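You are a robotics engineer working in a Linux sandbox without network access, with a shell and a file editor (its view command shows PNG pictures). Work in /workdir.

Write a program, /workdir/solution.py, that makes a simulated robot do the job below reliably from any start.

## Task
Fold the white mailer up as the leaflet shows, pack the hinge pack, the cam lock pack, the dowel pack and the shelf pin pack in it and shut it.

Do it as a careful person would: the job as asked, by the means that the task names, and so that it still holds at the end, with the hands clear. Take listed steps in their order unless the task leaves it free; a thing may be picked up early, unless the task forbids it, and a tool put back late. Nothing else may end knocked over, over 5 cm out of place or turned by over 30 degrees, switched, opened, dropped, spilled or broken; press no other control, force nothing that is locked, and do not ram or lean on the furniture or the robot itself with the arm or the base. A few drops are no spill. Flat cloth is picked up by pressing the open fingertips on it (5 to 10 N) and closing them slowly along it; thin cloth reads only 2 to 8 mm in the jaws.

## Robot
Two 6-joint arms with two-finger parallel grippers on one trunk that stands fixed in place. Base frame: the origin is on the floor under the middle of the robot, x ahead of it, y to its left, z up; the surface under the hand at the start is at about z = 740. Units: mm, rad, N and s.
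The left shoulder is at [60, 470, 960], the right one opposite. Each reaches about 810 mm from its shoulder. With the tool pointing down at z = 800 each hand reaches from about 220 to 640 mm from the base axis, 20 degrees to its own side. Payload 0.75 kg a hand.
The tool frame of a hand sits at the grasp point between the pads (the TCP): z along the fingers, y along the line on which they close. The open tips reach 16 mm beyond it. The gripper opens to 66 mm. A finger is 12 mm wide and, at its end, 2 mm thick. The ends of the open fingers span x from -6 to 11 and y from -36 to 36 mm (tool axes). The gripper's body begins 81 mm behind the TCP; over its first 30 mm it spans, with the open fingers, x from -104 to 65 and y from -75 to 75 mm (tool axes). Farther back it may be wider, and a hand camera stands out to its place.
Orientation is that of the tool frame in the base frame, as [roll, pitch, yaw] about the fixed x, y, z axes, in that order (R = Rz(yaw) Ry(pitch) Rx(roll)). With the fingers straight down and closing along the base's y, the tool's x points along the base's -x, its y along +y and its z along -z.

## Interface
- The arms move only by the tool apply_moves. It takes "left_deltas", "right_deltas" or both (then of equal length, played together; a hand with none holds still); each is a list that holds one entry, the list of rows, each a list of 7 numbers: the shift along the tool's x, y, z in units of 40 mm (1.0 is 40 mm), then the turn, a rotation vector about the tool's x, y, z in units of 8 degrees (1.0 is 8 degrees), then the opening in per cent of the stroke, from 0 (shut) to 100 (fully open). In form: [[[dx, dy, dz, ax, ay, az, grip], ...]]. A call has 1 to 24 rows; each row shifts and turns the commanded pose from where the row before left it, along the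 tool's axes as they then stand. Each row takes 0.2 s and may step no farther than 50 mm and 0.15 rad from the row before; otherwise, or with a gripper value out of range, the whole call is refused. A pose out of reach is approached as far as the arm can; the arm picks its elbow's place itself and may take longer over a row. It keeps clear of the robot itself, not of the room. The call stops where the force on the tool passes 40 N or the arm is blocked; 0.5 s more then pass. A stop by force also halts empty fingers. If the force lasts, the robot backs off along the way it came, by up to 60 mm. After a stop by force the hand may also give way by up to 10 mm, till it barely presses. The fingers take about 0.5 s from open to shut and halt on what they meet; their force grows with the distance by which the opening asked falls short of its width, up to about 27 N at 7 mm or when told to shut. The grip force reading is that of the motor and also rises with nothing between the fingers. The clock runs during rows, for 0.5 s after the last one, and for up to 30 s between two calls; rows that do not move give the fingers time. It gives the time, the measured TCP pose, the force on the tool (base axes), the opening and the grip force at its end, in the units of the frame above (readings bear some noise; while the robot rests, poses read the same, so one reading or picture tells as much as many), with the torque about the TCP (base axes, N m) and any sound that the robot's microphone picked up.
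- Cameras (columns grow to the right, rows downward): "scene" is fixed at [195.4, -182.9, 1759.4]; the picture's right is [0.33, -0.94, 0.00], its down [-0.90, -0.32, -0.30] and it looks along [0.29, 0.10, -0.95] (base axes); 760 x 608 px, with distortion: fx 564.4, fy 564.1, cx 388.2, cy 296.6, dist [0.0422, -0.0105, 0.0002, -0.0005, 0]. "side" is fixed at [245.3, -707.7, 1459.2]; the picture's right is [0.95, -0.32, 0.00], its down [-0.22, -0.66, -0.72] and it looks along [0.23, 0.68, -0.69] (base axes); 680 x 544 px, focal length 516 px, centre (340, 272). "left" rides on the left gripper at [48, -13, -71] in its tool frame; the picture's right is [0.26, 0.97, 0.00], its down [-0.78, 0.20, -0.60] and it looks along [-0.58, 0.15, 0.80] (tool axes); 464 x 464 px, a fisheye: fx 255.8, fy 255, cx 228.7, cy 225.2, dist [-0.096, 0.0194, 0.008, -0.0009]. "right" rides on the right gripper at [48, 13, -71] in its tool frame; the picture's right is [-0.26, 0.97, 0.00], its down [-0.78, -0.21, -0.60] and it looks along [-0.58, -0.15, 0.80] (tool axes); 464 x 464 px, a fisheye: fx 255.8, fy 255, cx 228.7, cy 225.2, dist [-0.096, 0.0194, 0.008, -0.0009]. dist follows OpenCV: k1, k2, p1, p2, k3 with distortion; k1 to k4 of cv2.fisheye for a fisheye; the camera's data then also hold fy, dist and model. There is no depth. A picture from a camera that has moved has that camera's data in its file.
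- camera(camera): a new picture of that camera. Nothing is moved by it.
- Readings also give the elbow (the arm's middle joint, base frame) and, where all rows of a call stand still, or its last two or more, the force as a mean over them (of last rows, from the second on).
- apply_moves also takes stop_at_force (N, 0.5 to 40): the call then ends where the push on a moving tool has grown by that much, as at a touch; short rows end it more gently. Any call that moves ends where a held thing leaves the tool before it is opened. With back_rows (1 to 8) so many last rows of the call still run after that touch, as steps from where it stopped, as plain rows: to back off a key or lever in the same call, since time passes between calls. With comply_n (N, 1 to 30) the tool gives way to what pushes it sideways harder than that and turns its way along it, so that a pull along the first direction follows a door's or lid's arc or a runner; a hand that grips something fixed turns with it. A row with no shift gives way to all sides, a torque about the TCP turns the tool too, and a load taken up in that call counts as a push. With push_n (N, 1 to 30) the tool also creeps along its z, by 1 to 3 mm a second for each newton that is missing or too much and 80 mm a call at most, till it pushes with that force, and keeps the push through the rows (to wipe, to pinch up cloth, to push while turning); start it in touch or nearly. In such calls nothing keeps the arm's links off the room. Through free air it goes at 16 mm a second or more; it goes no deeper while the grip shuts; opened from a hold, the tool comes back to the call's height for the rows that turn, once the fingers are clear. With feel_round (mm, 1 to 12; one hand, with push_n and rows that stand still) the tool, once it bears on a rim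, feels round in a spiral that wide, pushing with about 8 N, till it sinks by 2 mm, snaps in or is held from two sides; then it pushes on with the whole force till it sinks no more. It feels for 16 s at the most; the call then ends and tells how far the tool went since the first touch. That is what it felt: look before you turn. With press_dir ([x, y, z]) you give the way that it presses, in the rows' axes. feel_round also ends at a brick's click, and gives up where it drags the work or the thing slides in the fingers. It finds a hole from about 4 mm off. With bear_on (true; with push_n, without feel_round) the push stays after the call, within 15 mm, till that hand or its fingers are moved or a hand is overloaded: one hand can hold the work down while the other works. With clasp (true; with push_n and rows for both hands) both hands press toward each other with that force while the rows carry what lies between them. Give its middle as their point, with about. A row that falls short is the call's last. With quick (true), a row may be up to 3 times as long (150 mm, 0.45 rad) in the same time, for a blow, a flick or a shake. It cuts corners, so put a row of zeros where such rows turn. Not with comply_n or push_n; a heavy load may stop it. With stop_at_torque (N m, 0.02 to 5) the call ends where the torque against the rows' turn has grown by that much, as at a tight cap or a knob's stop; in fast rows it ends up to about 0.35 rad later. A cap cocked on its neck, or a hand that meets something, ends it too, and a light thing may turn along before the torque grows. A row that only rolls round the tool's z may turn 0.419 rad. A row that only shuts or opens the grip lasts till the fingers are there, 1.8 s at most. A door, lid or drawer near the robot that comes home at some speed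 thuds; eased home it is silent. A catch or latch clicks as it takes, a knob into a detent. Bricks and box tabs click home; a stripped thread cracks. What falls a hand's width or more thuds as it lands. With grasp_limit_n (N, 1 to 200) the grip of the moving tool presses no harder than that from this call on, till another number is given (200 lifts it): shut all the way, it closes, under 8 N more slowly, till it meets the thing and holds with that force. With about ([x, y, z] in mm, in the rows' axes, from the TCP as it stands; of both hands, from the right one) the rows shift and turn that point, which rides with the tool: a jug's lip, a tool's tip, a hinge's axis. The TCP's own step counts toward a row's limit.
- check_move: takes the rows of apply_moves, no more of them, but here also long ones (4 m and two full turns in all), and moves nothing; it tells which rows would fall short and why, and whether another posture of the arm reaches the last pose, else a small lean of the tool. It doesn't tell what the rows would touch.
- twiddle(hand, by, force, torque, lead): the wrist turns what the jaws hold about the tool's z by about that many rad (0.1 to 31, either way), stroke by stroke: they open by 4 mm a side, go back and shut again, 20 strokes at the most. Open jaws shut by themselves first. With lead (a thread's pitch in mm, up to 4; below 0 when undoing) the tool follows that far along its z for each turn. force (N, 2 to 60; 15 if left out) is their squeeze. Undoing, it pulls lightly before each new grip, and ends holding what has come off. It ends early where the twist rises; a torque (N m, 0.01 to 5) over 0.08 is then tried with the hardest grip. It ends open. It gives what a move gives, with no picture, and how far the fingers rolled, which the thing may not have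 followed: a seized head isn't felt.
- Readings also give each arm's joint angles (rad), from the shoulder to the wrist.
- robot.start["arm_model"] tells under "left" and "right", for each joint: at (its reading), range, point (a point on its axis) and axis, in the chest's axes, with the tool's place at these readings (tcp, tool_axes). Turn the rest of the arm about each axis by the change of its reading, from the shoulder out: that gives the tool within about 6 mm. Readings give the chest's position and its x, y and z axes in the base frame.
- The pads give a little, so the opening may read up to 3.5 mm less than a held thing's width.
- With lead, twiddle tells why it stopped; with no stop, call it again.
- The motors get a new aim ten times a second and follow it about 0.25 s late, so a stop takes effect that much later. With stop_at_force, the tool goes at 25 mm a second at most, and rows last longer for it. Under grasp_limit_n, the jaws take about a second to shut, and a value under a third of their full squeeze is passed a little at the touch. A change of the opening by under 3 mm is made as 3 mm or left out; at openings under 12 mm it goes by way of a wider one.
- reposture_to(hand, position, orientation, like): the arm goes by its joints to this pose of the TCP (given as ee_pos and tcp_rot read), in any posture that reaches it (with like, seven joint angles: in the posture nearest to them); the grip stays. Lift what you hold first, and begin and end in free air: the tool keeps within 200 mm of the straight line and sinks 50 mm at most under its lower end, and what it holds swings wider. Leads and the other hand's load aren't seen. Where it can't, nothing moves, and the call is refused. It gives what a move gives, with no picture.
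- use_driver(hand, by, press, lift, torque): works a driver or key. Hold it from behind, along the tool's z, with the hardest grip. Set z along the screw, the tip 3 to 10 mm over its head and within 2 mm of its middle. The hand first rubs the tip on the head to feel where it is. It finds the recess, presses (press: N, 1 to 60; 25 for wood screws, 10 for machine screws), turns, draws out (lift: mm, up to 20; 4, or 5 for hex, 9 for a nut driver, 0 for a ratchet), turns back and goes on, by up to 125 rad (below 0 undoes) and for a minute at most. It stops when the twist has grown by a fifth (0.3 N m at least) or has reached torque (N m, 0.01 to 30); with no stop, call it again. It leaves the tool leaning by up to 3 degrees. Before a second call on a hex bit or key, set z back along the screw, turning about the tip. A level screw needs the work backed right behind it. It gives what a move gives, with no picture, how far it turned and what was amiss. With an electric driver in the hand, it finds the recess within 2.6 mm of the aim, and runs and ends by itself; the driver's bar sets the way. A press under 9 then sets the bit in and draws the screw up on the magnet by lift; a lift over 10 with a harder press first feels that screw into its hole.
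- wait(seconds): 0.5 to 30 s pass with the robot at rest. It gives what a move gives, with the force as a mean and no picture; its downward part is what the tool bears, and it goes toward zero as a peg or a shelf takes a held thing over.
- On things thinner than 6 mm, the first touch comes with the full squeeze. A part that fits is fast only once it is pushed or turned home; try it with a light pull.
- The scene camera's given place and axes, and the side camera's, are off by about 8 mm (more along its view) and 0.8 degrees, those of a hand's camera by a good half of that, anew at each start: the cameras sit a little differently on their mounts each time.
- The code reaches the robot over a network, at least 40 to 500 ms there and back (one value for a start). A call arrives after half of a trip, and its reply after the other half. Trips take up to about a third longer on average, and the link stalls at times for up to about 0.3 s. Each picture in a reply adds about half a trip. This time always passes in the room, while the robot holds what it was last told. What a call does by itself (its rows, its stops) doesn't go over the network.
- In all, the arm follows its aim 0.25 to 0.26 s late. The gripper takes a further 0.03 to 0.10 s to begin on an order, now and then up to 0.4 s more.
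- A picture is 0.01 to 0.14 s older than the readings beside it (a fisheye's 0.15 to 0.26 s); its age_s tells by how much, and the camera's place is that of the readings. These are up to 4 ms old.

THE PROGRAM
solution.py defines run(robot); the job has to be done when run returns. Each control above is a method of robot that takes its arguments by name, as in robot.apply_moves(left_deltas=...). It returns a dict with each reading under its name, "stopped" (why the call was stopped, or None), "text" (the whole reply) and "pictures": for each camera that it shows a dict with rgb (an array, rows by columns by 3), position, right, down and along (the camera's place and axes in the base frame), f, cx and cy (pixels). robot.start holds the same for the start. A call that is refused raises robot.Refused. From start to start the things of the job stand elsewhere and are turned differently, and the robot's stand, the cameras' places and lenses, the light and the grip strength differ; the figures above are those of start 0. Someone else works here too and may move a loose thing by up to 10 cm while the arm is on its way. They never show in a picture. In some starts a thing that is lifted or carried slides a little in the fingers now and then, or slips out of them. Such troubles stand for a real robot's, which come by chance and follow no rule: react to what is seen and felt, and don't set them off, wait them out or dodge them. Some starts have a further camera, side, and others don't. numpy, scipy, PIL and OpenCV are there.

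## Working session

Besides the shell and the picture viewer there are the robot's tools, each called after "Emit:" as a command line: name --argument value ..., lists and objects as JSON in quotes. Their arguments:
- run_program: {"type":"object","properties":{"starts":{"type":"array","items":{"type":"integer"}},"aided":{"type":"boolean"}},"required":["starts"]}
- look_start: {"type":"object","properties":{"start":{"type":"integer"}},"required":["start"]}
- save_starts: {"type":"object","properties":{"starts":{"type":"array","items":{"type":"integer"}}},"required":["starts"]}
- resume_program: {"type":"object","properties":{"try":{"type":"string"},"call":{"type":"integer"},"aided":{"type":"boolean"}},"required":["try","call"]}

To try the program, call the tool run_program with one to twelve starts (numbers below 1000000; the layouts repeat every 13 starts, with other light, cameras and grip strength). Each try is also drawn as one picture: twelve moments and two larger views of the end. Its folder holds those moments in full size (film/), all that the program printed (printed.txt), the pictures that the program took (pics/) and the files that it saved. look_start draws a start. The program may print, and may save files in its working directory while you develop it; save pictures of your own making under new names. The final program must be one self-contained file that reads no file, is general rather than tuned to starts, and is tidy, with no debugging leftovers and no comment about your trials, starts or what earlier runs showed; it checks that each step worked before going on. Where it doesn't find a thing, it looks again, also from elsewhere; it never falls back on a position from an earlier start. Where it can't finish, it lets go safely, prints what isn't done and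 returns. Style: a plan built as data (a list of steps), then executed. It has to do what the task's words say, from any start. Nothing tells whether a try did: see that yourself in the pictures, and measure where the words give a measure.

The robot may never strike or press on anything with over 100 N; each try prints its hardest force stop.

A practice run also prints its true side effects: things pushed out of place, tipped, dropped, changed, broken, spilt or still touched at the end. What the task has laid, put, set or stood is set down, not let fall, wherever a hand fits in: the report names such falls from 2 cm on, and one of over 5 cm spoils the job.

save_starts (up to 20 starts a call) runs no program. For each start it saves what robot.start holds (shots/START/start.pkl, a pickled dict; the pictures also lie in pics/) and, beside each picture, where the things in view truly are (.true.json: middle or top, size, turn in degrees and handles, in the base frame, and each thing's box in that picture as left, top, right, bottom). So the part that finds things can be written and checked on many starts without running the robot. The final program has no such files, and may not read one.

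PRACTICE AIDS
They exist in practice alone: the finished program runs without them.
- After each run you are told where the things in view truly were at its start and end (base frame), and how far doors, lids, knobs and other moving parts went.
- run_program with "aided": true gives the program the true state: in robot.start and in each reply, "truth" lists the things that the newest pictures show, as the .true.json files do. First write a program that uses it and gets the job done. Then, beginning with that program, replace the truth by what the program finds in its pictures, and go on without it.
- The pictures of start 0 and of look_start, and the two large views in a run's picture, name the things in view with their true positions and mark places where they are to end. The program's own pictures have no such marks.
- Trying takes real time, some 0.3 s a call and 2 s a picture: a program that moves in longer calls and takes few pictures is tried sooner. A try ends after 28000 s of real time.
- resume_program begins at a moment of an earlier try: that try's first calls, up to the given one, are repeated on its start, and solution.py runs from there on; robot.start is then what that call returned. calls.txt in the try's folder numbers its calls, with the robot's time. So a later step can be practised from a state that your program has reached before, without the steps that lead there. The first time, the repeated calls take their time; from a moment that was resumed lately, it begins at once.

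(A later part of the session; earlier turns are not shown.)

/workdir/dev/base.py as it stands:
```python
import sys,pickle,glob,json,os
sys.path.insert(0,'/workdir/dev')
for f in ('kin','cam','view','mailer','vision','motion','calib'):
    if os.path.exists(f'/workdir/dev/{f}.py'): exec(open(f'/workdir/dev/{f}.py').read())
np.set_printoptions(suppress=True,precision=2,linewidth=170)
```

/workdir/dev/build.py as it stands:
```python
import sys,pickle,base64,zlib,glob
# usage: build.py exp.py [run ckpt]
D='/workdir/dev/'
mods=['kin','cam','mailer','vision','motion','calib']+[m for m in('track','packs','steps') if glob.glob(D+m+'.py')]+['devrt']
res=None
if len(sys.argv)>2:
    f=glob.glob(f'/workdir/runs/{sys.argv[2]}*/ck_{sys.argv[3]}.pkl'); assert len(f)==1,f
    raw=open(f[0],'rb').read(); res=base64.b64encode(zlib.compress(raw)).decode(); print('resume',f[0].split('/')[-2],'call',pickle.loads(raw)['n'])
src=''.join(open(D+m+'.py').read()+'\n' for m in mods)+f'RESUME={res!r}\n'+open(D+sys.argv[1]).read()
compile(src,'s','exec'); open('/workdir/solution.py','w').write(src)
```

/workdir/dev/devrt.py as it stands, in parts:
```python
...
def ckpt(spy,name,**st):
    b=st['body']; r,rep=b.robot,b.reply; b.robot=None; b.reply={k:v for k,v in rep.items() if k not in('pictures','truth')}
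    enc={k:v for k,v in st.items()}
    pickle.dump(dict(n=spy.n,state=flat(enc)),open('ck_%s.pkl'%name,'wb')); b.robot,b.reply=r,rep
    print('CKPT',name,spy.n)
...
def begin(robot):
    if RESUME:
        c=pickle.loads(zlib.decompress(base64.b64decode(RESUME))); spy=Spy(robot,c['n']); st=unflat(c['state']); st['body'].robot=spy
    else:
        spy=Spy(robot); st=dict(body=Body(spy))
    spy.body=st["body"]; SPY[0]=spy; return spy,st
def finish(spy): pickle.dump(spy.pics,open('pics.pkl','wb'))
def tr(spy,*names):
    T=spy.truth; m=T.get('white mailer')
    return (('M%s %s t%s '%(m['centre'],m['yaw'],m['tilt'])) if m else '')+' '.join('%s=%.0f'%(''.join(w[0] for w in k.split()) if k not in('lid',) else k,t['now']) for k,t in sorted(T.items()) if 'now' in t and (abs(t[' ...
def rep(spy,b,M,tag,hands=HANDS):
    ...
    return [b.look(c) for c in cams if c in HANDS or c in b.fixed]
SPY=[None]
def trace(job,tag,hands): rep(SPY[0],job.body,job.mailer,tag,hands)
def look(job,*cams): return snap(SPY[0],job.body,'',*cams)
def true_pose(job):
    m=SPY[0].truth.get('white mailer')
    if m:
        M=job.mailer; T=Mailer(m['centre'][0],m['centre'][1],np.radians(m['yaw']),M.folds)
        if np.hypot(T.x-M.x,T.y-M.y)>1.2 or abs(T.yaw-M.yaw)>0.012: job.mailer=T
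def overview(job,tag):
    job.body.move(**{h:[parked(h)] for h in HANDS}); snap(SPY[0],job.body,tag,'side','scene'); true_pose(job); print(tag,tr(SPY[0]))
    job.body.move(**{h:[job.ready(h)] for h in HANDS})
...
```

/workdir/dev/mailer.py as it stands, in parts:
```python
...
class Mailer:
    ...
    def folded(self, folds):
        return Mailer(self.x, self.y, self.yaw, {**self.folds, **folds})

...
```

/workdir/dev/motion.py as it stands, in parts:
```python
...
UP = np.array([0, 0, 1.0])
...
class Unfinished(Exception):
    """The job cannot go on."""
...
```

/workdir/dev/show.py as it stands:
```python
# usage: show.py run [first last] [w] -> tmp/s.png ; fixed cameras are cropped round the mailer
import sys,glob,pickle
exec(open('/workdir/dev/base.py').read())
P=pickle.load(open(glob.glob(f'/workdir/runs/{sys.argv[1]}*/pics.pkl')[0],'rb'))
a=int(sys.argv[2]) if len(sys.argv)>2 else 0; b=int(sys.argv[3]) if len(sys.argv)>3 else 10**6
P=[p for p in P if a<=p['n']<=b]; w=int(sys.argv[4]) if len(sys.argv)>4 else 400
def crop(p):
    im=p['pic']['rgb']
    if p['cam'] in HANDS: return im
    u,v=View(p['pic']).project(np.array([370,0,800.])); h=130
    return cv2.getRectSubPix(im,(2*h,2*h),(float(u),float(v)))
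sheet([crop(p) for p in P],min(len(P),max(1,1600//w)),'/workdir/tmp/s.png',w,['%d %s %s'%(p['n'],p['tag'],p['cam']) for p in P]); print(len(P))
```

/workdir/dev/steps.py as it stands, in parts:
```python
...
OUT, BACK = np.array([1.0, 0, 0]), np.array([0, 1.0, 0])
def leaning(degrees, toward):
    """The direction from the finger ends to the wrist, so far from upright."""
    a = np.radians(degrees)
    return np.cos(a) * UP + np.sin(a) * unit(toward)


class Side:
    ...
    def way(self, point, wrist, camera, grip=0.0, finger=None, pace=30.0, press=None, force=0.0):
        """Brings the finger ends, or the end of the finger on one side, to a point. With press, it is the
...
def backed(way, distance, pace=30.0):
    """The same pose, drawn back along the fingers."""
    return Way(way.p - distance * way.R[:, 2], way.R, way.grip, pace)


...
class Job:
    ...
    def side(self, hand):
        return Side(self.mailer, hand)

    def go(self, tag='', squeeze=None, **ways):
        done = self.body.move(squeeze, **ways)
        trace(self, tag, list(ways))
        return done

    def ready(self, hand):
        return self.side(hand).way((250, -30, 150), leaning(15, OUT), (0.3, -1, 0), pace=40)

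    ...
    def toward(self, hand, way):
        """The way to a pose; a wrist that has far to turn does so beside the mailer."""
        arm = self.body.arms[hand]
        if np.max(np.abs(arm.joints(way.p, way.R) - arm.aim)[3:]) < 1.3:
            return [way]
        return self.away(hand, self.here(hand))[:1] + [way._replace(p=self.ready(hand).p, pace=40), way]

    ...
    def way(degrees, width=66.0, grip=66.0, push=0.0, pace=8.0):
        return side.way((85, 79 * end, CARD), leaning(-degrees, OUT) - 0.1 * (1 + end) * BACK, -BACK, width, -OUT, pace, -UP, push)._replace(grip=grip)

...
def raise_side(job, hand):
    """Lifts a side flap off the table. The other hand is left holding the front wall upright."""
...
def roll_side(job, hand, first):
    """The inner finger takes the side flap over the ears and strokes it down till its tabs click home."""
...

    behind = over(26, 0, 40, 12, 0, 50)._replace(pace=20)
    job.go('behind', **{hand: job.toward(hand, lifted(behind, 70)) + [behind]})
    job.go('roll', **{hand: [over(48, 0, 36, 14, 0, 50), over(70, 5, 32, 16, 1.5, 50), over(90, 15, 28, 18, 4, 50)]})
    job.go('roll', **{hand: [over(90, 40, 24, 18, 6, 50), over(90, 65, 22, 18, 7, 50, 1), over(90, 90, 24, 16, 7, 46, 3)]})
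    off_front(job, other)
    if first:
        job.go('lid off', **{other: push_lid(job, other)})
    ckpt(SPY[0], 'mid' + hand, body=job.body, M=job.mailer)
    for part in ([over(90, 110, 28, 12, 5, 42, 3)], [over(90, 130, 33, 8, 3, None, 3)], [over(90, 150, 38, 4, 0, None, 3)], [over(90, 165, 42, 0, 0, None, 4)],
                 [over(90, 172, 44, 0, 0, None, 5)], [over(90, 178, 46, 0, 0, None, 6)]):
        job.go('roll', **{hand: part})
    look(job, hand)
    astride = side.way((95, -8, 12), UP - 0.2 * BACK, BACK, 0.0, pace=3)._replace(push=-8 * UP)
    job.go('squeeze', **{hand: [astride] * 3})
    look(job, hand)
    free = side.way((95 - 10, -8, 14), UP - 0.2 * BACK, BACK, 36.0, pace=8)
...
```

```bash
cd /workdir; python3 - <<'E'
s=open('dev/steps.py').read()
a=s.index("    ckpt(SPY[0], 'mid' + hand")
s=s[:a]+'''
    def astride(z, grip, width, force=0.0, lean=0.0):
        return side.way((100.5 - width / 2, -8, z), leaning(lean, OUT) - 0.2 * BACK, BACK, grip, pace=5)._replace(push=-force * UP)

    job.go('down', **{hand: [astride(46, 42, 42, 5, 8), astride(30, 42, 42, 4, 2), astride(16, 42, 42, 3), astride(8, 42, 42, 1), astride(6, 42, 42)]})
    job.go('squeeze', **{hand: [astride(6, 34, 34), astride(6, 26, 26), astride(6, 0, 20), astride(6, 0, 14)] + [astride(6, 0, 10)] * 4})
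    job.go('open', **{hand: [astride(7, 22, 16)] * 3 + [astride(7, 36, 22)] * 2})
    job.go('up', **{hand: [backed(astride(7, 36, 22), 80, 15)]})

    def on_top(z, force=0.0, pace=5.0):
        return side.way((93.5, -8, z), leaning(14, -BACK), -OUT, pace=pace, press=-UP, force=force)

    job.go('press', **{hand: [on_top(100, pace=20), on_top(75, pace=20), on_top(63)] + [on_top(61.5, force) for force in (6, 12, 18, 22, 22)]})
    job.go('away', **{hand: [on_top(62), on_top(72), on_top(120, pace=30), job.ready(hand)]})
    job.mailer = job.mailer.folded({hand + ' outer': 90, hand + ' top': 90, hand + ' inner': 90, 'front': 88, 'back': 88})
'''
open('dev/steps.py','w').write(s)
E
cat > dev/exp25.py <<'E'
def run(robot):
    spy,st=begin(robot); b=st['body']; job=Job(b,st['M'])
    try:
        raise_side(job,'left'); roll_side(job,'left',True); true_pose(job); ckpt(spy,'lroll',body=b,M=job.mailer)
        raise_side(job,'right'); roll_side(job,'right',False)
        overview(job,'tray'); ckpt(spy,'tray',body=b,M=job.mailer)
    finally: finish(spy)
E
cd dev; python3 build.py exp25.py 041 ears
```

```text
resume 041_start0 call 184
```

Emit:
resume_program --try "041_start0" --call 184 --aided true

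```text
start 0: the program ran to its end; ended at 920 s after 51 calls; force stops 0; side effects: sp mailer right dust is still touched; picture: runs/052_start0/film.png
truly, at the start (base frame, mm): white mailer middle [339.0, -84.0, 741.0], turned -121.0 degrees; hinge pack middle [683.0, 164.0, 751.0], turned 13.0 degrees; white mailer inside top [342.0, -86.0, 743.0], turned -121.0 degrees; cam lock pack middle [479.0, 331.0, 749.0], turned 121.0 degrees; dowel pack middle [385.0, -405.0, 749.0], turned -13.0 degrees; shelf pin pack middle [567.0, -364.0, 748.0], turned 8.0 degrees; white mailer left front ear middle [329.0, 62.0, 741.0], turned to -0.0 degrees (shut 90.0, open 0.0); white mailer left outer wall middle [406.0, 25.0, 741.0], turned to -0.0 degrees (shut 90.0, open 0.0); white mailer left wall top middle [423.0, 53.0, 741.0], turned to 0.0 degrees (shut 90.0, open 0.0); white mailer left inner wall middle [440.0, 81.0, 741.0], turned to 0.0 degrees (shut 90.0, open 0.0); white mailer front wall middle [266.0, -39.0, 741.0], turned to 0.0 degrees (shut 90.0, open 0.0); white mailer right back ear middle [348.0, -231.0, 741.0], turned to 0.0 degrees (shut 90.0, open 0.0); white mailer left back ear middle [474.0, -26.0, 741.0], turned to 0.0 degrees (shut 90.0, open 0.0); white mailer right outer wall middle [272.0, -193.0, 741.0], turned to -0.0 degrees (shut 90.0, open 0.0); white mailer right lid wing middle [428.0, -266.0, 741.0], turned to 0.0 degrees (shut 90.0, open 0.0); white mailer back wall middle [412.0, -129.0, 741.0], turned to -0.0 degrees (shut 90.0, open 0.0)
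truly, at the end (base frame, mm): white mailer middle [386.0, -458.0, 780.0], turned 130.0 degrees; hinge pack middle [683.0, 164.0, 751.0], turned 13.0 degrees; white mailer inside top [383.0, -461.0, 778.0], turned 130.0 degrees; cam lock pack middle [479.0, 331.0, 749.0], turned 121.0 degrees; dowel pack middle [393.0, -419.0, 749.0], turned -6.0 degrees; shelf pin pack middle [567.0, -364.0, 748.0], turned 8.0 degrees; white mailer right wall top middle [273.0, -376.0, 816.0], turned to 37.0 degrees (shut 90.0, open 0.0); white mailer right front ear middle [326.0, -379.0, 828.0], turned to 81.4 degrees (shut 90.0, open 0.0); white mailer right outer wall middle [299.0, -378.0, 797.0], turned to 51.5 degrees (shut 90.0, open 0.0); white mailer right inner wall middle [284.0, -403.0, 825.0], turned to 73.8 degrees (shut 90.0, open 0.0); white mailer right back ear middle [280.0, -415.0, 776.0], turned to 77.2 degrees (shut 90.0, open 0.0); white mailer right lid wing middle [211.0, -462.0, 803.0], turned to 1.4 degrees (shut 90.0, open 0.0); white mailer front wall middle [404.0, -443.0, 843.0], turned to 81.4 degrees (shut 90.0, open 0.0); white mailer back wall middle [334.0, -501.0, 755.0], turned to 73.0 degrees (shut 90.0, open 0.0); white mailer lid middle [280.0, -545.0, 802.0], turned to 7.0 degrees (shut 90.0, open 0.0); white mailer tuck flap middle [230.0, -587.0, 850.0], turned to 0.4 degrees (shut 90.0, open 0.0)
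truly, parts that move: white mailer left front ear turns from 90 (shut) to 0 (open) degrees: -0 at the start, -0 to 90 on the way, 82.8 at the end; white mailer left outer wall turns from 90 (shut) to 0 (open) degrees: -0 at the start, -0 to 90.4 on the way, 49.7 at the end; white mailer left wall top turns from 90 (shut) to 0 (open) degrees: 0 at the start, -0.7 to 97.8 on the way, 53.3 at the end; white mailer left inner wall turns from 90 (shut) to 0 (open) degrees: 0 at the start, 0 to 109.5 on the way, 58.9 at the end; white mailer front wall turns from 90 (shut) to 0 (open) degrees: 0 at the start, 0 to 91 on the way, 81.4 at the end; white mailer right back ear turns from 90 (shut) to 0 (open) degrees: 0 at the start, 0 to 99 on the way, 77.2 at the end; white mailer left back ear turns from 90 (shut) to 0 (open) degrees: 0 at the start, 0 to 99.5 on the way, 77.2 at the end; white mailer right outer wall turns from 90 (shut) to 0 (open) degrees: -0 at the start, -0 to 90.5 on the way, 51.5 at the end
53 lid=8 rfe=81
212 under | r [184.4 -37.6  28.5] e[0.7 0.4 0.3] F[ 1.7 -2.5  2.3] o60  M[373.0, 1.0, 752.0] -89.0 t11 fw=85 lbe=86 lfe=87 liw=63 low=73 lwt=53 rfe=81
213 lower | l [-53.6 -56.   37.6] e[-1.6 -0.   0.2] F[-2.2 -1.5 14.5] o2  M[372.0, 4.0, 742.0] -89.0 t0 fw=90 lbe=78 lfe=87 liw=61 low=50 lwt=53 rfe=81 riw=2 row=5 rwt=2
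214 side up | r [ 76.8 -32.8 130.9] e[-2.9 -2.8  2.5] F[ 3.7 -3.5  1.9] o60  M[372.0, 4.0, 742.0] -89.0 t0 fw=90 lbe=77 lfe=87 liw=61 low=50 lwt=53 rfe=89 riw=6 rlw=1 rwt=7
216 side ease | r [249.  -28.7 150.1] e[-1.   1.3  0.1] F[-1.6  4.  -0.7] o0  M[372.0, 4.0, 742.0] -89.0 t0 bw=77 fw=91 lbe=77 lfe=87 liw=61 low=50 lwt=53 lid=8 riw=1
218 behind | r [221.1  -8.3  38.6] e[ 1.5 -0.3 -1.1] F[-1.7  0.7  1.1] o50  M[372.0, 4.0, 742.0] -89.0 t0 fw=91 lbe=77 lfe=87 liw=61 low=50 lwt=53 rfe=87 riw=1 row=47 rwt=1
219 roll | r [113.7  -9.6  87.5] e[-3.2 -1.6 -0.2] F[ 5.1 -2.5  0.3] o49  M[372.0, 4.0, 742.0] -89.0 t0 fw=91 lfe=87 liw=60 low=50 rbe=90 rfe=90 riw=8 rlw=1 row=90 rwt=9
220 roll | r [ 90.1 -10.7  55.9] e[ 0.2 -2.7 -3.4] F[ 5.  -1.6  5.9] o46  M[372.0, 4.0, 742.0] -89.0 t0 fw=91 lfe=87 liw=60 low=50 lwt=53 rbe=97 rfe=90 riw=32 row=90 rwt=65
221 off front | l [-249.4  -29.3  153.3] e[0.6 0.7 3.3] F[ 3.7  2.8 -0.6] o0  M[372.0, 4.0, 741.0] -89.0 t0 bw=77 fw=89 lwt=53 lid=8 rbe=99 rfe=90 riw=30 rlw=1 row=90 rwt=68
222 down | r [78.6 -6.5  7.3] e[-0.9  1.5  1.3] F[ 2.8 -1.1  1.5] o42  M[373.0, 2.0, 742.0] -88.0 t0 bw=78 fw=86 lwt=53 lid=8 rbe=89 rfe=89 riw=88 rlw=1 row=88 rwt=56
223 squeeze | r [96.7 -7.5  6. ] e[1.2 0.5 0. ] F[-2.4  1.3 -0.9] o29  M[369.0, -8.0, 750.0] -86.0 t5 bw=78 fw=86 lwt=53 lid=8 rbe=89 rfe=90 riw=116 rlw=1 row=90 rwt=40
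224 open | r [89.7 -6.6  6. ] e[ 0.2  1.4 -1. ] F[ 3.  -0.9  0.6] o36  M[369.0, -4.0, 747.0] -86.0 t3 bw=78 fw=86 lwt=53 lid=8 rbe=89 rfe=89 riw=105 rlw=1 row=89 rwt=44
225 up | r [ 91.1 -23.8  82.3] e[ 1.6 -0.1 -3.2] F[ 1.2  0.8 -3.7] o36  M[351.0, -6.0, 820.0] -86.0 t5 bw=78 fw=86 lwt=53 lid=8 rbe=89 rfe=89 riw=104 rlw=1 row=89 rwt=44
229 press | r [125.3  12.3  44.6] e[ 31.8  20.3 -17.4] F[ 4.  17.5  8.6] o24  M[290.0, -151.0, 775.0] 25.0 t4 bw=81 fw=85 liw=59 lid=8 rbe=90 rfe=90 riw=121 rlw=1 row=90 rwt=59
230 away | r [249.9 -28.5 150.1] e[-0.1  1.5  0.1] F[-3.2  4.  -0.9] o8  M[358.0, -340.0, 865.0] 107.0 t15 bw=81 fw=85 lfe=83 lid=6 rbe=90 rfe=90 riw=120 row=90 rwt=60
tray M[385.0, -457.0, 779.0] 130.0 t42 fw=81 liw=59 lid=7 rbe=77 rfe=81 riw=74 rlw=1 row=52 rwt=37
CKPT tray 235
```

```bash
cd /workdir; sed -n 9,26p runs/052_start0/printed.txt | cut -c1-200; python3 dev/show.py 052 0 999 600
```

```text
196 roll | l [-91.9 -10.4  56.3] e[-1.9 -2.4 -3.1] F[-4.2 -1.2  5.3] o46  M[372.0, -1.0, 741.0] -89.0 t0 fw=91 lbe=98 lfe=90 liw=30 low=90 lwt=65 rbe=77 rfe=81
197 off front | r [250.5 -28.8 151. ] e[0.5 1.2 1. ] F[-2.8  3.1 -0.4] o0  M[372.0, -1.0, 741.0] -89.0 t0 bw=76 fw=88 lbe=100 lfe=90 liw=30 low=90 lwt=66 lid=8
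198 lid | r [ 61.2  33.4 198.9] e[ 1.2  3.4 -1.1] F[-4.   5.7 -0.7] o0  M[369.0, -3.0, 741.0] -90.0 t0 fw=88 lbe=90 lfe=90 liw=27 low=90 lwt=70 lid=10 rlw=1
199 lid off | r [249.9 -27.9 150.4] e[-0.1  2.1  0.4] F[-3.4  3.7 -1.6] o0  M[369.0, -3.0, 741.0] -91.0 t0 bw=87 fw=88 lbe=90 lfe=90 liw=27 low=90 lwt=70 lid=9 rlw=1
200 down | l [-80.5  -8.2   7. ] e[-1.  -0.2  1. ] F[-5.7 -3.6  2.3] o42  M[370.0, 1.0, 741.0] -90.0 t0 bw=86 fw=87 lbe=89 lfe=89 liw=47 low=89 lwt=98 lid=8 rlw=1
201 squeeze | l [-96.1  -8.3   6.7] e[-0.6 -0.3  0.7] F[ 4.3  2.3 -3.6] o8  M[371.0, 1.0, 743.0] -89.0 t1 bw=86 fw=87 lbe=90 lfe=90 liw=110 low=90 lwt=71 lid=8 rlw=1
202 open | l [-91.6  -6.5   7.3] e[-2.1  1.5  0.3] F[-4.3 -2.5  1.3] o36  M[371.0, 2.0, 741.0] -89.0 t0 bw=86 fw=87 lbe=90 lfe=90 liw=109 low=90 lwt=70 lid=8 rlw=1
203 up | l [-90.5 -21.4  86.7] e[-1.   2.3  1.2] F[-0.7 -0.1 -3.2] o36  M[371.0, 2.0, 741.0] -89.0 t0 bw=86 fw=87 lbe=90 lfe=90 liw=109 low=90 lwt=70 lid=8
207 press | l [-95.   -8.2  62.6] e[-1.5 -0.2  0.6] F[ 1.7  2.1 28.3] o0  M[371.0, 2.0, 741.0] -89.0 t0 bw=86 fw=87 lbe=90 lfe=90 liw=108 low=90 lwt=70 lid=8
208 away | l [-249.9  -28.7  153.7] e[0.1 1.3 3.7] F[ 3.3  3.9 -0.1] o0  M[371.0, 2.0, 741.0] -89.0 t0 lfe=90 liw=109 low=90 lwt=70 rfe=81 rlw=1
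CKPT lroll 208
210 around | l [-51.4 -60.   37.7] e[ 0.6 -0.9  0.4] F[1.5 0.9 2.3] o44  M[371.0, 2.0, 741.0] -89.0 t0 bw=86 fw=87 lbe=90 lfe=90 liw=109 low=90 lwt=70 lid=8 rfe=81
211 lift | l [-51.9 -50.2  58.3] e[0.1 0.6 1.5] F[-3.7 -4.3  0.8] o2  M[373.0, 2.0, 752.0] -89.0 t11 bw=84 fw=85 lbe=86 lfe=87 liw=63 low=73 lwt=53 lid=8 rfe=81
212 under | r [184.4 -37.6  28.5] e[0.7 0.4 0.3] F[ 1.7 -2.5  2.3] o60  M[373.0, 1.0, 752.0] -89.0 t11 fw=85 lbe=86 lfe=87 liw=63 low=73 lwt=53 rfe=81
213 lower | l [-53.6 -56.   37.6] e[-1.6 -0.   0.2] F[-2.2 -1.5 14.5] o2  M[372.0, 4.0, 742.0] -89.0 t0 fw=90 lbe=78 lfe=87 liw=61 low=50 lwt=53 rfe=81 riw=2 row=5 rwt=2
214 side up | r [ 76.8 -32.8 130.9] e[-2.9 -2.8  2.5] F[ 3.7 -3.5  1.9] o60  M[372.0, 4.0, 742.0] -89.0 t0 fw=90 lbe=77 lfe=87 liw=61 low=50 lwt=53 rfe=89 riw=6 rlw=1 rwt=7
216 side ease | r [249.  -28.7 150.1] e[-1.   1.3  0.1] F[-1.6  4.  -0.7] o0  M[372.0, 4.0, 742.0] -89.0 t0 bw=77 fw=91 lbe=77 lfe=87 liw=61 low=50 lwt=53 lid=8 riw=1
218 behind | r [221.1  -8.3  38.6] e[ 1.5 -0.3 -1.1] F[-1.7  0.7  1.1] o50  M[372.0, 4.0, 742.0] -89.0 t0 fw=91 lbe=77 lfe=87 liw=61 low=50 lwt=53 rfe=87 riw=1 row=47 rwt=1
2
```

View /workdir/tmp/s.png

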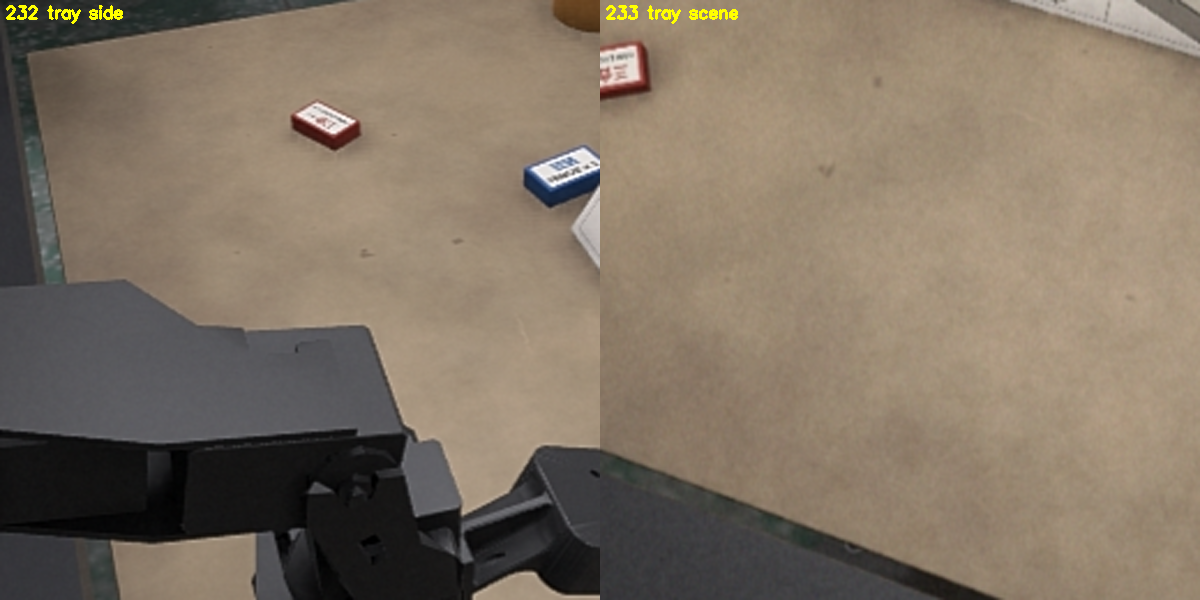

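```bash
cd /workdir; python3 - <<'E'
s=open('dev/devrt.py').read()
s=s.replace("""'%s=%.0f'%(''.join(w[0] for w in k.split()) if k not in('lid',) else k,t['now'])""","""('%s=%.1f' if FINE[0] else '%s=%.0f')%(''.join(w[0] for w in k.split()) if k not in('lid',) else k,t['now'])""").replace("SPY=[None]","SPY=[None]; FINE=[0]")
open('dev/devrt.py','w').write(s)
E
cat > dev/exp27.py <<'E'
def run(robot):
    spy,st=begin(robot); b=st['body']; job=Job(b,st['M']); hand='left'; FINE[0]=1
    try:
        side=job.side(hand)
        def astride(z,grip,force=0,lean=0,pace=5,width=None): return side.way((100.5-(width or max(grip,10))/2, -8, z), leaning(lean,OUT) - 0.2 * BACK, BACK, grip, pace=pace)._replace(push=-force*UP)
        job.go('over',left=job.toward(hand,astride(100,30,pace=30,width=10))+[astride(36,30,pace=10,width=10)])
        look(job,hand)
        job.go('in',7,left=[astride(36,0)]*6)
        for z in (32,26,20,14): job.go('down',left=[astride(z,0,10)])
        job.go('open',200,left=[astride(16,22)]*4)
    finally: finish(spy)
E
cd dev; python3 build.py exp27.py 052 lroll
```

```text
resume 052_start0 call 208
```

Emit:
resume_program --try "052_start0" --call 208 --aided true

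```text
start 0: the program ran to its end; ended at 842 s after 9 calls; force stops 0; side effects: sp mailer left side is still touched; picture: runs/053_start0/film.png
truly, at the start (base frame, mm): white mailer middle [339.0, -84.0, 741.0], turned -121.0 degrees; hinge pack middle [683.0, 164.0, 751.0], turned 13.0 degrees; white mailer inside top [342.0, -86.0, 743.0], turned -121.0 degrees; cam lock pack middle [479.0, 331.0, 749.0], turned 121.0 degrees; dowel pack middle [385.0, -405.0, 749.0], turned -13.0 degrees; shelf pin pack middle [567.0, -364.0, 748.0], turned 8.0 degrees; white mailer left front ear middle [329.0, 62.0, 741.0], turned to -0.0 degrees (shut 90.0, open 0.0); white mailer left outer wall middle [406.0, 25.0, 741.0], turned to -0.0 degrees (shut 90.0, open 0.0); white mailer left wall top middle [423.0, 53.0, 741.0], turned to 0.0 degrees (shut 90.0, open 0.0); white mailer left inner wall middle [440.0, 81.0, 741.0], turned to 0.0 degrees (shut 90.0, open 0.0); white mailer front wall middle [266.0, -39.0, 741.0], turned to 0.0 degrees (shut 90.0, open 0.0); white mailer right back ear middle [348.0, -231.0, 741.0], turned to 0.0 degrees (shut 90.0, open 0.0); white mailer left back ear middle [474.0, -26.0, 741.0], turned to 0.0 degrees (shut 90.0, open 0.0); white mailer right outer wall middle [272.0, -193.0, 741.0], turned to -0.0 degrees (shut 90.0, open 0.0); white mailer right lid wing middle [428.0, -266.0, 741.0], turned to 0.0 degrees (shut 90.0, open 0.0); white mailer back wall middle [412.0, -129.0, 741.0], turned to -0.0 degrees (shut 90.0, open 0.0)
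truly, at the end (base frame, mm): white mailer middle [371.0, 7.0, 741.0], turned -88.0 degrees; hinge pack middle [683.0, 164.0, 751.0], turned 13.0 degrees; white mailer inside top [375.0, 7.0, 743.0], turned -88.0 degrees; cam lock pack middle [479.0, 331.0, 749.0], turned 121.0 degrees; dowel pack middle [385.0, -405.0, 749.0], turned -13.0 degrees; shelf pin pack middle [567.0, -364.0, 748.0], turned 8.0 degrees; white mailer left inner wall middle [368.0, 98.0, 773.0], turned to 98.2 degrees (shut 90.0, open 0.0); white mailer left outer wall middle [368.0, 105.0, 771.0], turned to 89.6 degrees (shut 90.0, open 0.0); white mailer left front ear middle [335.0, 101.0, 771.0], turned to 89.5 degrees (shut 90.0, open 0.0); white mailer left wall top middle [368.0, 102.0, 801.0], turned to 81.0 degrees (shut 90.0, open 0.0); white mailer left back ear middle [400.0, 103.0, 771.0], turned to 89.5 degrees (shut 90.0, open 0.0); white mailer front wall middle [313.0, 5.0, 771.0], turned to 87.9 degrees (shut 90.0, open 0.0); white mailer left lid wing middle [420.0, 117.0, 856.0], turned to 0.0 degrees (shut 90.0, open 0.0); white mailer back wall middle [428.0, 8.0, 771.0], turned to 87.9 degrees (shut 90.0, open 0.0); white mailer lid middle [423.0, 8.0, 855.0], turned to 8.1 degrees (shut 90.0, open 0.0); white mailer right lid wing middle [427.0, -100.0, 856.0], turned to 0.7 degrees (shut 90.0, open 0.0)
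truly, parts that move: white mailer left front ear turns from 90 (shut) to 0 (open) degrees: -0 at the start, -0 to 90 on the way, 89.5 at the end; white mailer left outer wall turns from 90 (shut) to 0 (open) degrees: -0 at the start, -0 to 90.4 on the way, 89.6 at the end; white mailer left wall top turns from 90 (shut) to 0 (open) degrees: 0 at the start, -0.7 to 97.8 on the way, 81 at the end; white mailer left inner wall turns from 90 (shut) to 0 (open) degrees: 0 at the start, 0 to 109.5 on the way, 98.2 at the end; white mailer front wall turns from 90 (shut) to 0 (open) degrees: 0 at the start, 0 to 90.7 on the way, 87.9 at the end; white mailer right back ear turns from 90 (shut) to 0 (open) degrees: 0 at the start, 0 to 77.3 on the way, 77.3 at the end; white mailer left back ear turns from 90 (shut) to 0 (open) degrees: 0 at the start, 0 to 99.5 on the way, 89.5 at the end; white mailer right outer wall turns from 90 (shut) to 0 (open) degrees: -0 at the start, -0 to 0.5 on the way, 0.5 at the end
210 over | l [-96.8  -7.1  36.9] e[-1.3  0.9  0.9] F[0.4 0.2 1.3] o30  M[371.0, 2.0, 741.0] -89.0 t0 bw=85.6 fw=86.7 lbe=89.5 lfe=89.5 liw=108.9 low=89.8 lwt=69.6 lid=8.2 rlw=0.7
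212 in | l [-97.5  -8.6  34.1] e[-2.  -0.6 -1.9] F[0.6 0.6 4.3] o10  M[370.0, 5.0, 741.0] -89.0 t0 bw=85.6 fw=86.7 lbe=89.5 lfe=89.5 liw=109.2 low=89.9 lwt=69.4 lid=8.2
   [213] ['heard: click, click']
213 down | l [-100.   -10.5   26.8] e[-4.5 -2.5 -5.2] F[1.8 2.4 8.4] o9  M[371.0, 7.0, 741.0] -88.0 t0 bw=87.3 fw=87.3 lbe=89.5 lfe=89.5 liw=100.1 low=89.7 lwt=80.3 lid=8.1
214 down | l [-98.8 -10.6  23.6] e[-3.3 -2.6 -2.4] F[1.8 1.7 9. ] o9  M[371.0, 7.0, 741.0] -88.0 t0 bw=87.7 fw=87.8 lbe=89.6 lfe=89.6 liw=99.5 low=90.0 lwt=80.8 lid=8.1
215 down | l [-98.8 -11.1  16.2] e[-3.3 -3.1 -3.8] F[ 1.   0.4 10.1] o9  M[371.0, 7.0, 741.0] -88.0 t0 bw=87.9 fw=87.9 lbe=89.5 lfe=89.5 liw=99.1 low=89.8 lwt=81.3 lid=8.1 rlw=0.7
216 down | l [-99.1 -11.   11.3] e[-3.6 -3.  -2.7] F[0.9 0.8 9.8] o9  M[371.0, 7.0, 741.0] -88.0 t0 bw=87.9 fw=87.9 lbe=89.6 lfe=89.6 liw=99.1 low=90.0 lwt=81.3 lid=8.1 rlw=0.7
217 open | l [-93.1  -6.5  13. ] e[-3.6  1.5 -3. ] F[-3.  -2.3 -0.1] o22  M[371.0, 7.0, 741.0] -88.0 t0 bw=87.9 fw=87.9 lbe=89.5 lfe=89.5 liw=98.2 low=89.6 lwt=81.0 lid=8.1 rlw=0.7
```

```bash
cd /workdir; python3 - <<'E'
s=open('dev/steps.py').read()
a=s.index("    job.go('down', **{hand: [astride(46")
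b=s.index("    def on_top(")
s=s[:a]+'''    job.go('down', **{hand: [astride(46, 42, 42, 5, 8), astride(30, 42, 42, 4, 2), astride(18, 42, 42, 2), astride(13, 42, 42), astride(13, 42, 42)]})
    job.go('squeeze', **{hand: [astride(13, 34, 34), astride(13, 26, 26), astride(13, 0, 20), astride(13, 0, 14)] + [astride(13, 0, 10)] * 4})
    job.go('stroke', 7, **{hand: [astride(13, 0, 10)] * 2 + [astride(11, 0, 10, 5), astride(8, 0, 10, 9), astride(4, 0, 10, 9), astride(4, 0, 10, 9)]})
    job.go('open', 200, **{hand: [astride(6, 22, 16)] * 3 + [astride(7, 36, 22)] * 2})
    if 'click' not in job.body.heard:
        raise Unfinished('no click')
    job.body.heard = ''
    job.go('up', **{hand: [backed(astride(7, 36, 22), 80, 15)]})

'''+s[b:]
open('dev/steps.py','w').write(s)
E
cd dev; python3 build.py exp25.py 041 ears
```

```text
resume 041_start0 call 184
```

Emit:
resume_program --try "041_start0" --call 184 --aided true

```text
start 0: the program ran to its end; ended at 917 s after 52 calls; force stops 0; side effects: none; picture: runs/054_start0/film.png
truly, at the start (base frame, mm): white mailer middle [339.0, -84.0, 741.0], turned -121.0 degrees; hinge pack middle [683.0, 164.0, 751.0], turned 13.0 degrees; white mailer inside top [342.0, -86.0, 743.0], turned -121.0 degrees; cam lock pack middle [479.0, 331.0, 749.0], turned 121.0 degrees; dowel pack middle [385.0, -405.0, 749.0], turned -13.0 degrees; shelf pin pack middle [567.0, -364.0, 748.0], turned 8.0 degrees; white mailer left front ear middle [329.0, 62.0, 741.0], turned to -0.0 degrees (shut 90.0, open 0.0); white mailer left outer wall middle [406.0, 25.0, 741.0], turned to -0.0 degrees (shut 90.0, open 0.0); white mailer left wall top middle [423.0, 53.0, 741.0], turned to 0.0 degrees (shut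 90.0, open 0.0); white mailer left inner wall middle [440.0, 81.0, 741.0], turned to 0.0 degrees (shut 90.0, open 0.0); white mailer front wall middle [266.0, -39.0, 741.0], turned to 0.0 degrees (shut 90.0, open 0.0); white mailer right back ear middle [348.0, -231.0, 741.0], turned to 0.0 degrees (shut 90.0, open 0.0); white mailer left back ear middle [474.0, -26.0, 741.0], turned to 0.0 degrees (shut 90.0, open 0.0); white mailer right outer wall middle [272.0, -193.0, 741.0], turned to -0.0 degrees (shut 90.0, open 0.0); white mailer right lid wing middle [428.0, -266.0, 741.0], turned to 0.0 degrees (shut 90.0, open 0.0); white mailer back wall middle [412.0, -129.0, 741.0], turned to -0.0 degrees (shut 90.0, open 0.0)
truly, at the end (base frame, mm): white mailer middle [374.0, -1.0, 741.0], turned -89.0 degrees; hinge pack middle [683.0, 164.0, 751.0], turned 13.0 degrees; white mailer inside top [378.0, -1.0, 743.0], turned -89.0 degrees; cam lock pack middle [479.0, 331.0, 749.0], turned 121.0 degrees; dowel pack middle [385.0, -405.0, 749.0], turned -13.0 degrees; shelf pin pack middle [567.0, -364.0, 748.0], turned 8.0 degrees; white mailer right lid wing middle [427.0, -108.0, 856.0], turned to 0.7 degrees (shut 90.0, open 0.0); white mailer left lid wing middle [423.0, 109.0, 856.0], turned to 0.0 degrees (shut 90.0, open 0.0); white mailer right wall top middle [376.0, -96.0, 801.0], turned to 90.0 degrees (shut 90.0, open 0.0); white mailer left wall top middle [372.0, 95.0, 801.0], turned to 90.3 degrees (shut 90.0, open 0.0); white mailer right outer wall middle [376.0, -99.0, 771.0], turned to 89.5 degrees (shut 90.0, open 0.0); white mailer left outer wall middle [372.0, 98.0, 771.0], turned to 89.5 degrees (shut 90.0, open 0.0); white mailer left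 front ear middle [341.0, 94.0, 769.0], turned to 89.5 degrees (shut 90.0, open 0.0); white mailer left inner wall middle [372.0, 91.0, 771.0], turned to 89.0 degrees (shut 90.0, open 0.0); white mailer right back ear middle [407.0, -95.0, 770.0], turned to 89.5 degrees (shut 90.0, open 0.0); white mailer left back ear middle [404.0, 95.0, 770.0], turned to 89.5 degrees (shut 90.0, open 0.0)
truly, parts that move: white mailer left front ear turns from 90 (shut) to 0 (open) degrees: -0 at the start, -0 to 90 on the way, 89.5 at the end; white mailer left outer wall turns from 90 (shut) to 0 (open) degrees: -0 at the start, -0 to 90.4 on the way, 89.5 at the end; white mailer left wall top turns from 90 (shut) to 0 (open) degrees: 0 at the start, -0.7 to 98.1 on the way, 90.3 at the end; white mailer left inner wall turns from 90 (shut) to 0 (open) degrees: 0 at the start, 0 to 109.8 on the way, 89 at the end; white mailer front wall turns from 90 (shut) to 0 (open) degrees: 0 at the start, 0 to 91 on the way, 90.4 at the end; white mailer right back ear turns from 90 (shut) to 0 (open) degrees: 0 at the start, 0 to 90 on the way, 89.5 at the end; white mailer left back ear turns from 90 (shut) to 0 (open) degrees: 0 at the start, 0 to 99.6 on the way, 89.5 at the end; white mailer right outer wall turns from 90 (shut) to 0 (open) degrees: -0 at the start, -0 to 90.4 on the way, 89.5 at the end
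 t9 fw=88 lbe=90 lfe=90 liw=89 low=90 lwt=90 rfe=81
214 lower | l [-53.1 -56.   37.2] e[-1.1  0.  -0.2] F[ 2.2  0.6 14.3] o2  M[372.0, -2.0, 742.0] -89.0 t0 fw=90 lbe=90 lfe=90 liw=89 low=90 lwt=90 rfe=81 riw=2 row=5 rwt=2
215 side up | r [ 77.  -31.9 130.2] e[-2.7 -1.9  1.9] F[ 3.4 -2.4  0.6] o60  M[372.0, -2.0, 742.0] -89.0 t0 fw=90 lbe=90 lfe=90 liw=89 low=90 lwt=90 rfe=89 riw=6 rlw=1 rwt=7
217 side ease | r [250.2 -28.6 150.3] e[0.2 1.4 0.3] F[-1.3  4.2 -0.9] o0  M[372.0, -1.0, 742.0] -89.0 t0 bw=88 fw=90 lbe=90 lfe=90 liw=89 low=90 lwt=90 lid=7 riw=1
219 behind | r [220.4  -6.9  38.8] e[ 0.9  1.1 -0.9] F[-0.3  0.4  1.7] o50  M[372.0, -1.0, 741.0] -89.0 t0 bw=88 fw=90 lbe=90 lfe=90 liw=89 low=90 lwt=90 riw=1 row=47 rwt=1
220 roll | r [113.1 -10.6  87.8] e[-3.8 -2.6  0.1] F[ 4.  -1.7  1.2] o49  M[372.0, -1.0, 742.0] -89.0 t0 fw=90 lfe=90 liw=89 low=90 lwt=90 rfe=90 riw=9 rlw=1 row=90 rwt=11
221 roll | r [ 90.9 -12.2  54.3] e[ 1.  -4.2 -5.1] F[ 4.1 -1.6  3.2] o46  M[372.0, -1.0, 742.0] -89.0 t0 fw=90 lfe=90 liw=89 low=90 lwt=90 rbe=90 rfe=90 riw=11 row=90 rwt=85
222 off front | l [-248.8  -28.6  153.7] e[1.2 1.4 3.7] F[ 2.   4.3 -1. ] o0  M[372.0, -1.0, 741.0] -89.0 t0 bw=88 fw=90 lid=7 rbe=90 rfe=90 riw=9 rlw=1 row=90 rwt=87 tf=1
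223 down | r [79.  -5.7 15.9] e[-0.5  2.3  2.9] F[ 3.9 -1.5  4. ] o42  M[374.0, -2.0, 741.0] -89.0 t0 bw=88 fw=90 liw=89 lid=7 rbe=90 rfe=90 riw=44 rlw=1 row=90 rwt=99
224 squeeze | r [93.  -6.7 14.7] e[-2.5  1.3  1.7] F[-6.1  3.1  0.9] o8  M[372.0, 0.0, 742.0] -88.0 t0 bw=88 fw=90 lid=7 rbe=90 rfe=90 riw=108 rlw=1 row=90 rwt=72
   [225] ['heard: click, click']
225 stroke | r [94.8 -8.7  3.3] e[-0.7 -0.7 -0.7] F[-1.1  0.3 10.3] o9  M[372.0, -1.0, 741.0] -89.0 t0 bw=89 fw=90 lid=7 rbe=90 rfe=90 riw=99 rlw=1 row=90 rwt=82
226 open | r [90.7 -7.2  7.1] e[1.2 0.8 0.1] F[ 4.4 -3.3  1.3] o36  M[373.0, 1.0, 741.0] -89.0 t0 bw=89 fw=90 lid=7 rbe=90 rfe=90 riw=98 rlw=1 row=90 rwt=82
227 up | r [ 90.4 -23.2  82.6] e[ 0.9  0.5 -2.8] F[-0.  -0.5 -3.9] o36  M[373.0, 1.0, 741.0] -89.0 t0 bw=89 fw=90 lid=7 rbe=90 rfe=90 riw=98 rlw=1 row=90 rwt=82 tf=1
231 press | r [94.7 -7.6 60.5] e[ 1.2  0.4 -1.5] F[-0.8  2.7 24.8] o0  M[374.0, 1.0, 742.0] -89.0 t0 bw=89 fw=90 lid=7 rbe=90 rfe=90 riw=90 rlw=1 row=90 rwt=90 tf=1
232 away | r [250.  -28.  150.2] e[0.  2.  0.2] F[-2.7  3.4  0.4] o0  M[374.0, -1.0, 741.0] -89.0 t0 lfe=90 liw=89 low=90 lwt=90 rfe=90 riw=89 rlw=1 row=90 rwt=90
tray M[374.0, -1.0, 741.0] -89.0 t0 lwt=90 rlw=1 rwt=90
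CKPT tray 236
```

```bash
cd /workdir; sed -n 12,26p runs/054_start0/printed.txt | cut -c1-200
```

```text
199 lid off | r [249.2 -28.4 151. ] e[-0.8  1.6  1. ] F[-3.4  3.6 -1.6] o0  M[369.0, -3.0, 741.0] -90.0 t0 bw=88 fw=88 lbe=90 lfe=90 liw=27 low=90 lwt=72 lid=9 rlw=1
200 down | l [-79.5  -7.7  14.8] e[-0.   0.3  1.8] F[-4.2 -3.   2.5] o42  M[368.0, -1.0, 741.0] -90.0 t0 bw=86 fw=87 lbe=89 lfe=89 liw=47 low=89 lwt=98 lid=9 rlw=1
201 squeeze | l [-93.2  -7.6  16.7] e[2.3 0.4 3.7] F[ 5.5  2.7 -0.3] o8  M[370.0, -2.0, 742.0] -90.0 t0 bw=86 fw=87 lbe=90 lfe=90 liw=110 low=90 lwt=70 lid=8 rlw=1
   [202] ['heard: click, click']
202 stroke | l [-96.   -9.    3.2] e[-0.5 -1.  -0.8] F[ 2.1  0.6 11.8] o9  M[370.0, 1.0, 741.0] -89.0 t0 bw=87 fw=88 lbe=90 lfe=90 liw=98 low=90 lwt=82 lid=8 rlw=1
203 open | l [-92.2  -6.7   6.8] e[-2.7  1.3 -0.2] F[-4.3 -2.8  0.8] o36  M[371.0, -2.0, 741.0] -89.0 t0 bw=88 fw=88 lbe=90 lfe=90 liw=97 low=90 lwt=82 lid=8 rlw=1
204 up | l [-91.6 -21.3  86.7] e[-2.1  2.4  1.2] F[-0.4 -0.7 -3.8] o36  M[371.0, -2.0, 741.0] -89.0 t0 bw=88 fw=88 lbe=90 lfe=90 liw=97 low=90 lwt=82 lid=8 tf=1
208 press | l [-95.2  -8.   61. ] e[-1.7 -0.  -0.9] F[ 0.5  1.9 25.6] o0  M[371.0, -2.0, 742.0] -89.0 t0 bw=88 fw=88 lbe=90 lfe=90 liw=90 low=90 lwt=90 lid=7 tf=1
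209 away | l [-250.5  -28.6  154.1] e[-0.5  1.4  4.1] F[ 2.8  3.6 -0.1] o0  M[371.0, -2.0, 741.0] -89.0 t0 lfe=90 low=90 lwt=90 rbe=77 rfe=81 rlw=1
CKPT lroll 209
211 around | l [-51.6 -59.3  39.1] e[ 0.4 -0.1  1.8] F[-0.2  0.9  2.2] o44  M[371.0, -2.0, 741.0] -89.0 t0 bw=88 fw=88 lbe=90 lfe=90 liw=89 low=90 lwt=90 lid=7 rfe=81
212 lift | l [-51.9 -50.5  57.1] e[0.1 0.4 0.3] F[-5.8 -4.5  0.2] o2  M[372.0, -3.0, 754.0] -89.0 t9 bw=88 fw=88 lbe=90 lfe=90 liw=89 low=90 lwt=90 lid=7 rfe=81
213 under | r [184.6 -37.5  27. ] e[ 0.9  0.5 -1.2] F[ 1.6 -2.4  2.6] o60  M[373.0, -4.0, 754.0] -89.0 t9 fw=88 lbe=90 lfe=90 liw=89 low=90 lwt=90 rfe=81
214 lower | l [-53.1 -56.   37.2] e[-1.1  0.  -0.2] F[ 2.2  0.6 14.3] o2  M[372.0, -2.0, 742.0] -89.0 t0 fw=90 lbe=90 lfe=90 liw=89 low=90 lwt=90 rfe=81 riw=2 row=5 rwt=2
215 side up | r [ 77.  -31.9 130.2] e[-2.7 -1.9  1.9] F[ 3.4 -2.4  0.6] o60  M[372.0, -2.0, 742.0] -89.0 t0 fw=90 lbe=90 lfe=90 liw=89 low=90 lwt=90 rfe=89 riw=6 rlw=1 rwt=7
```

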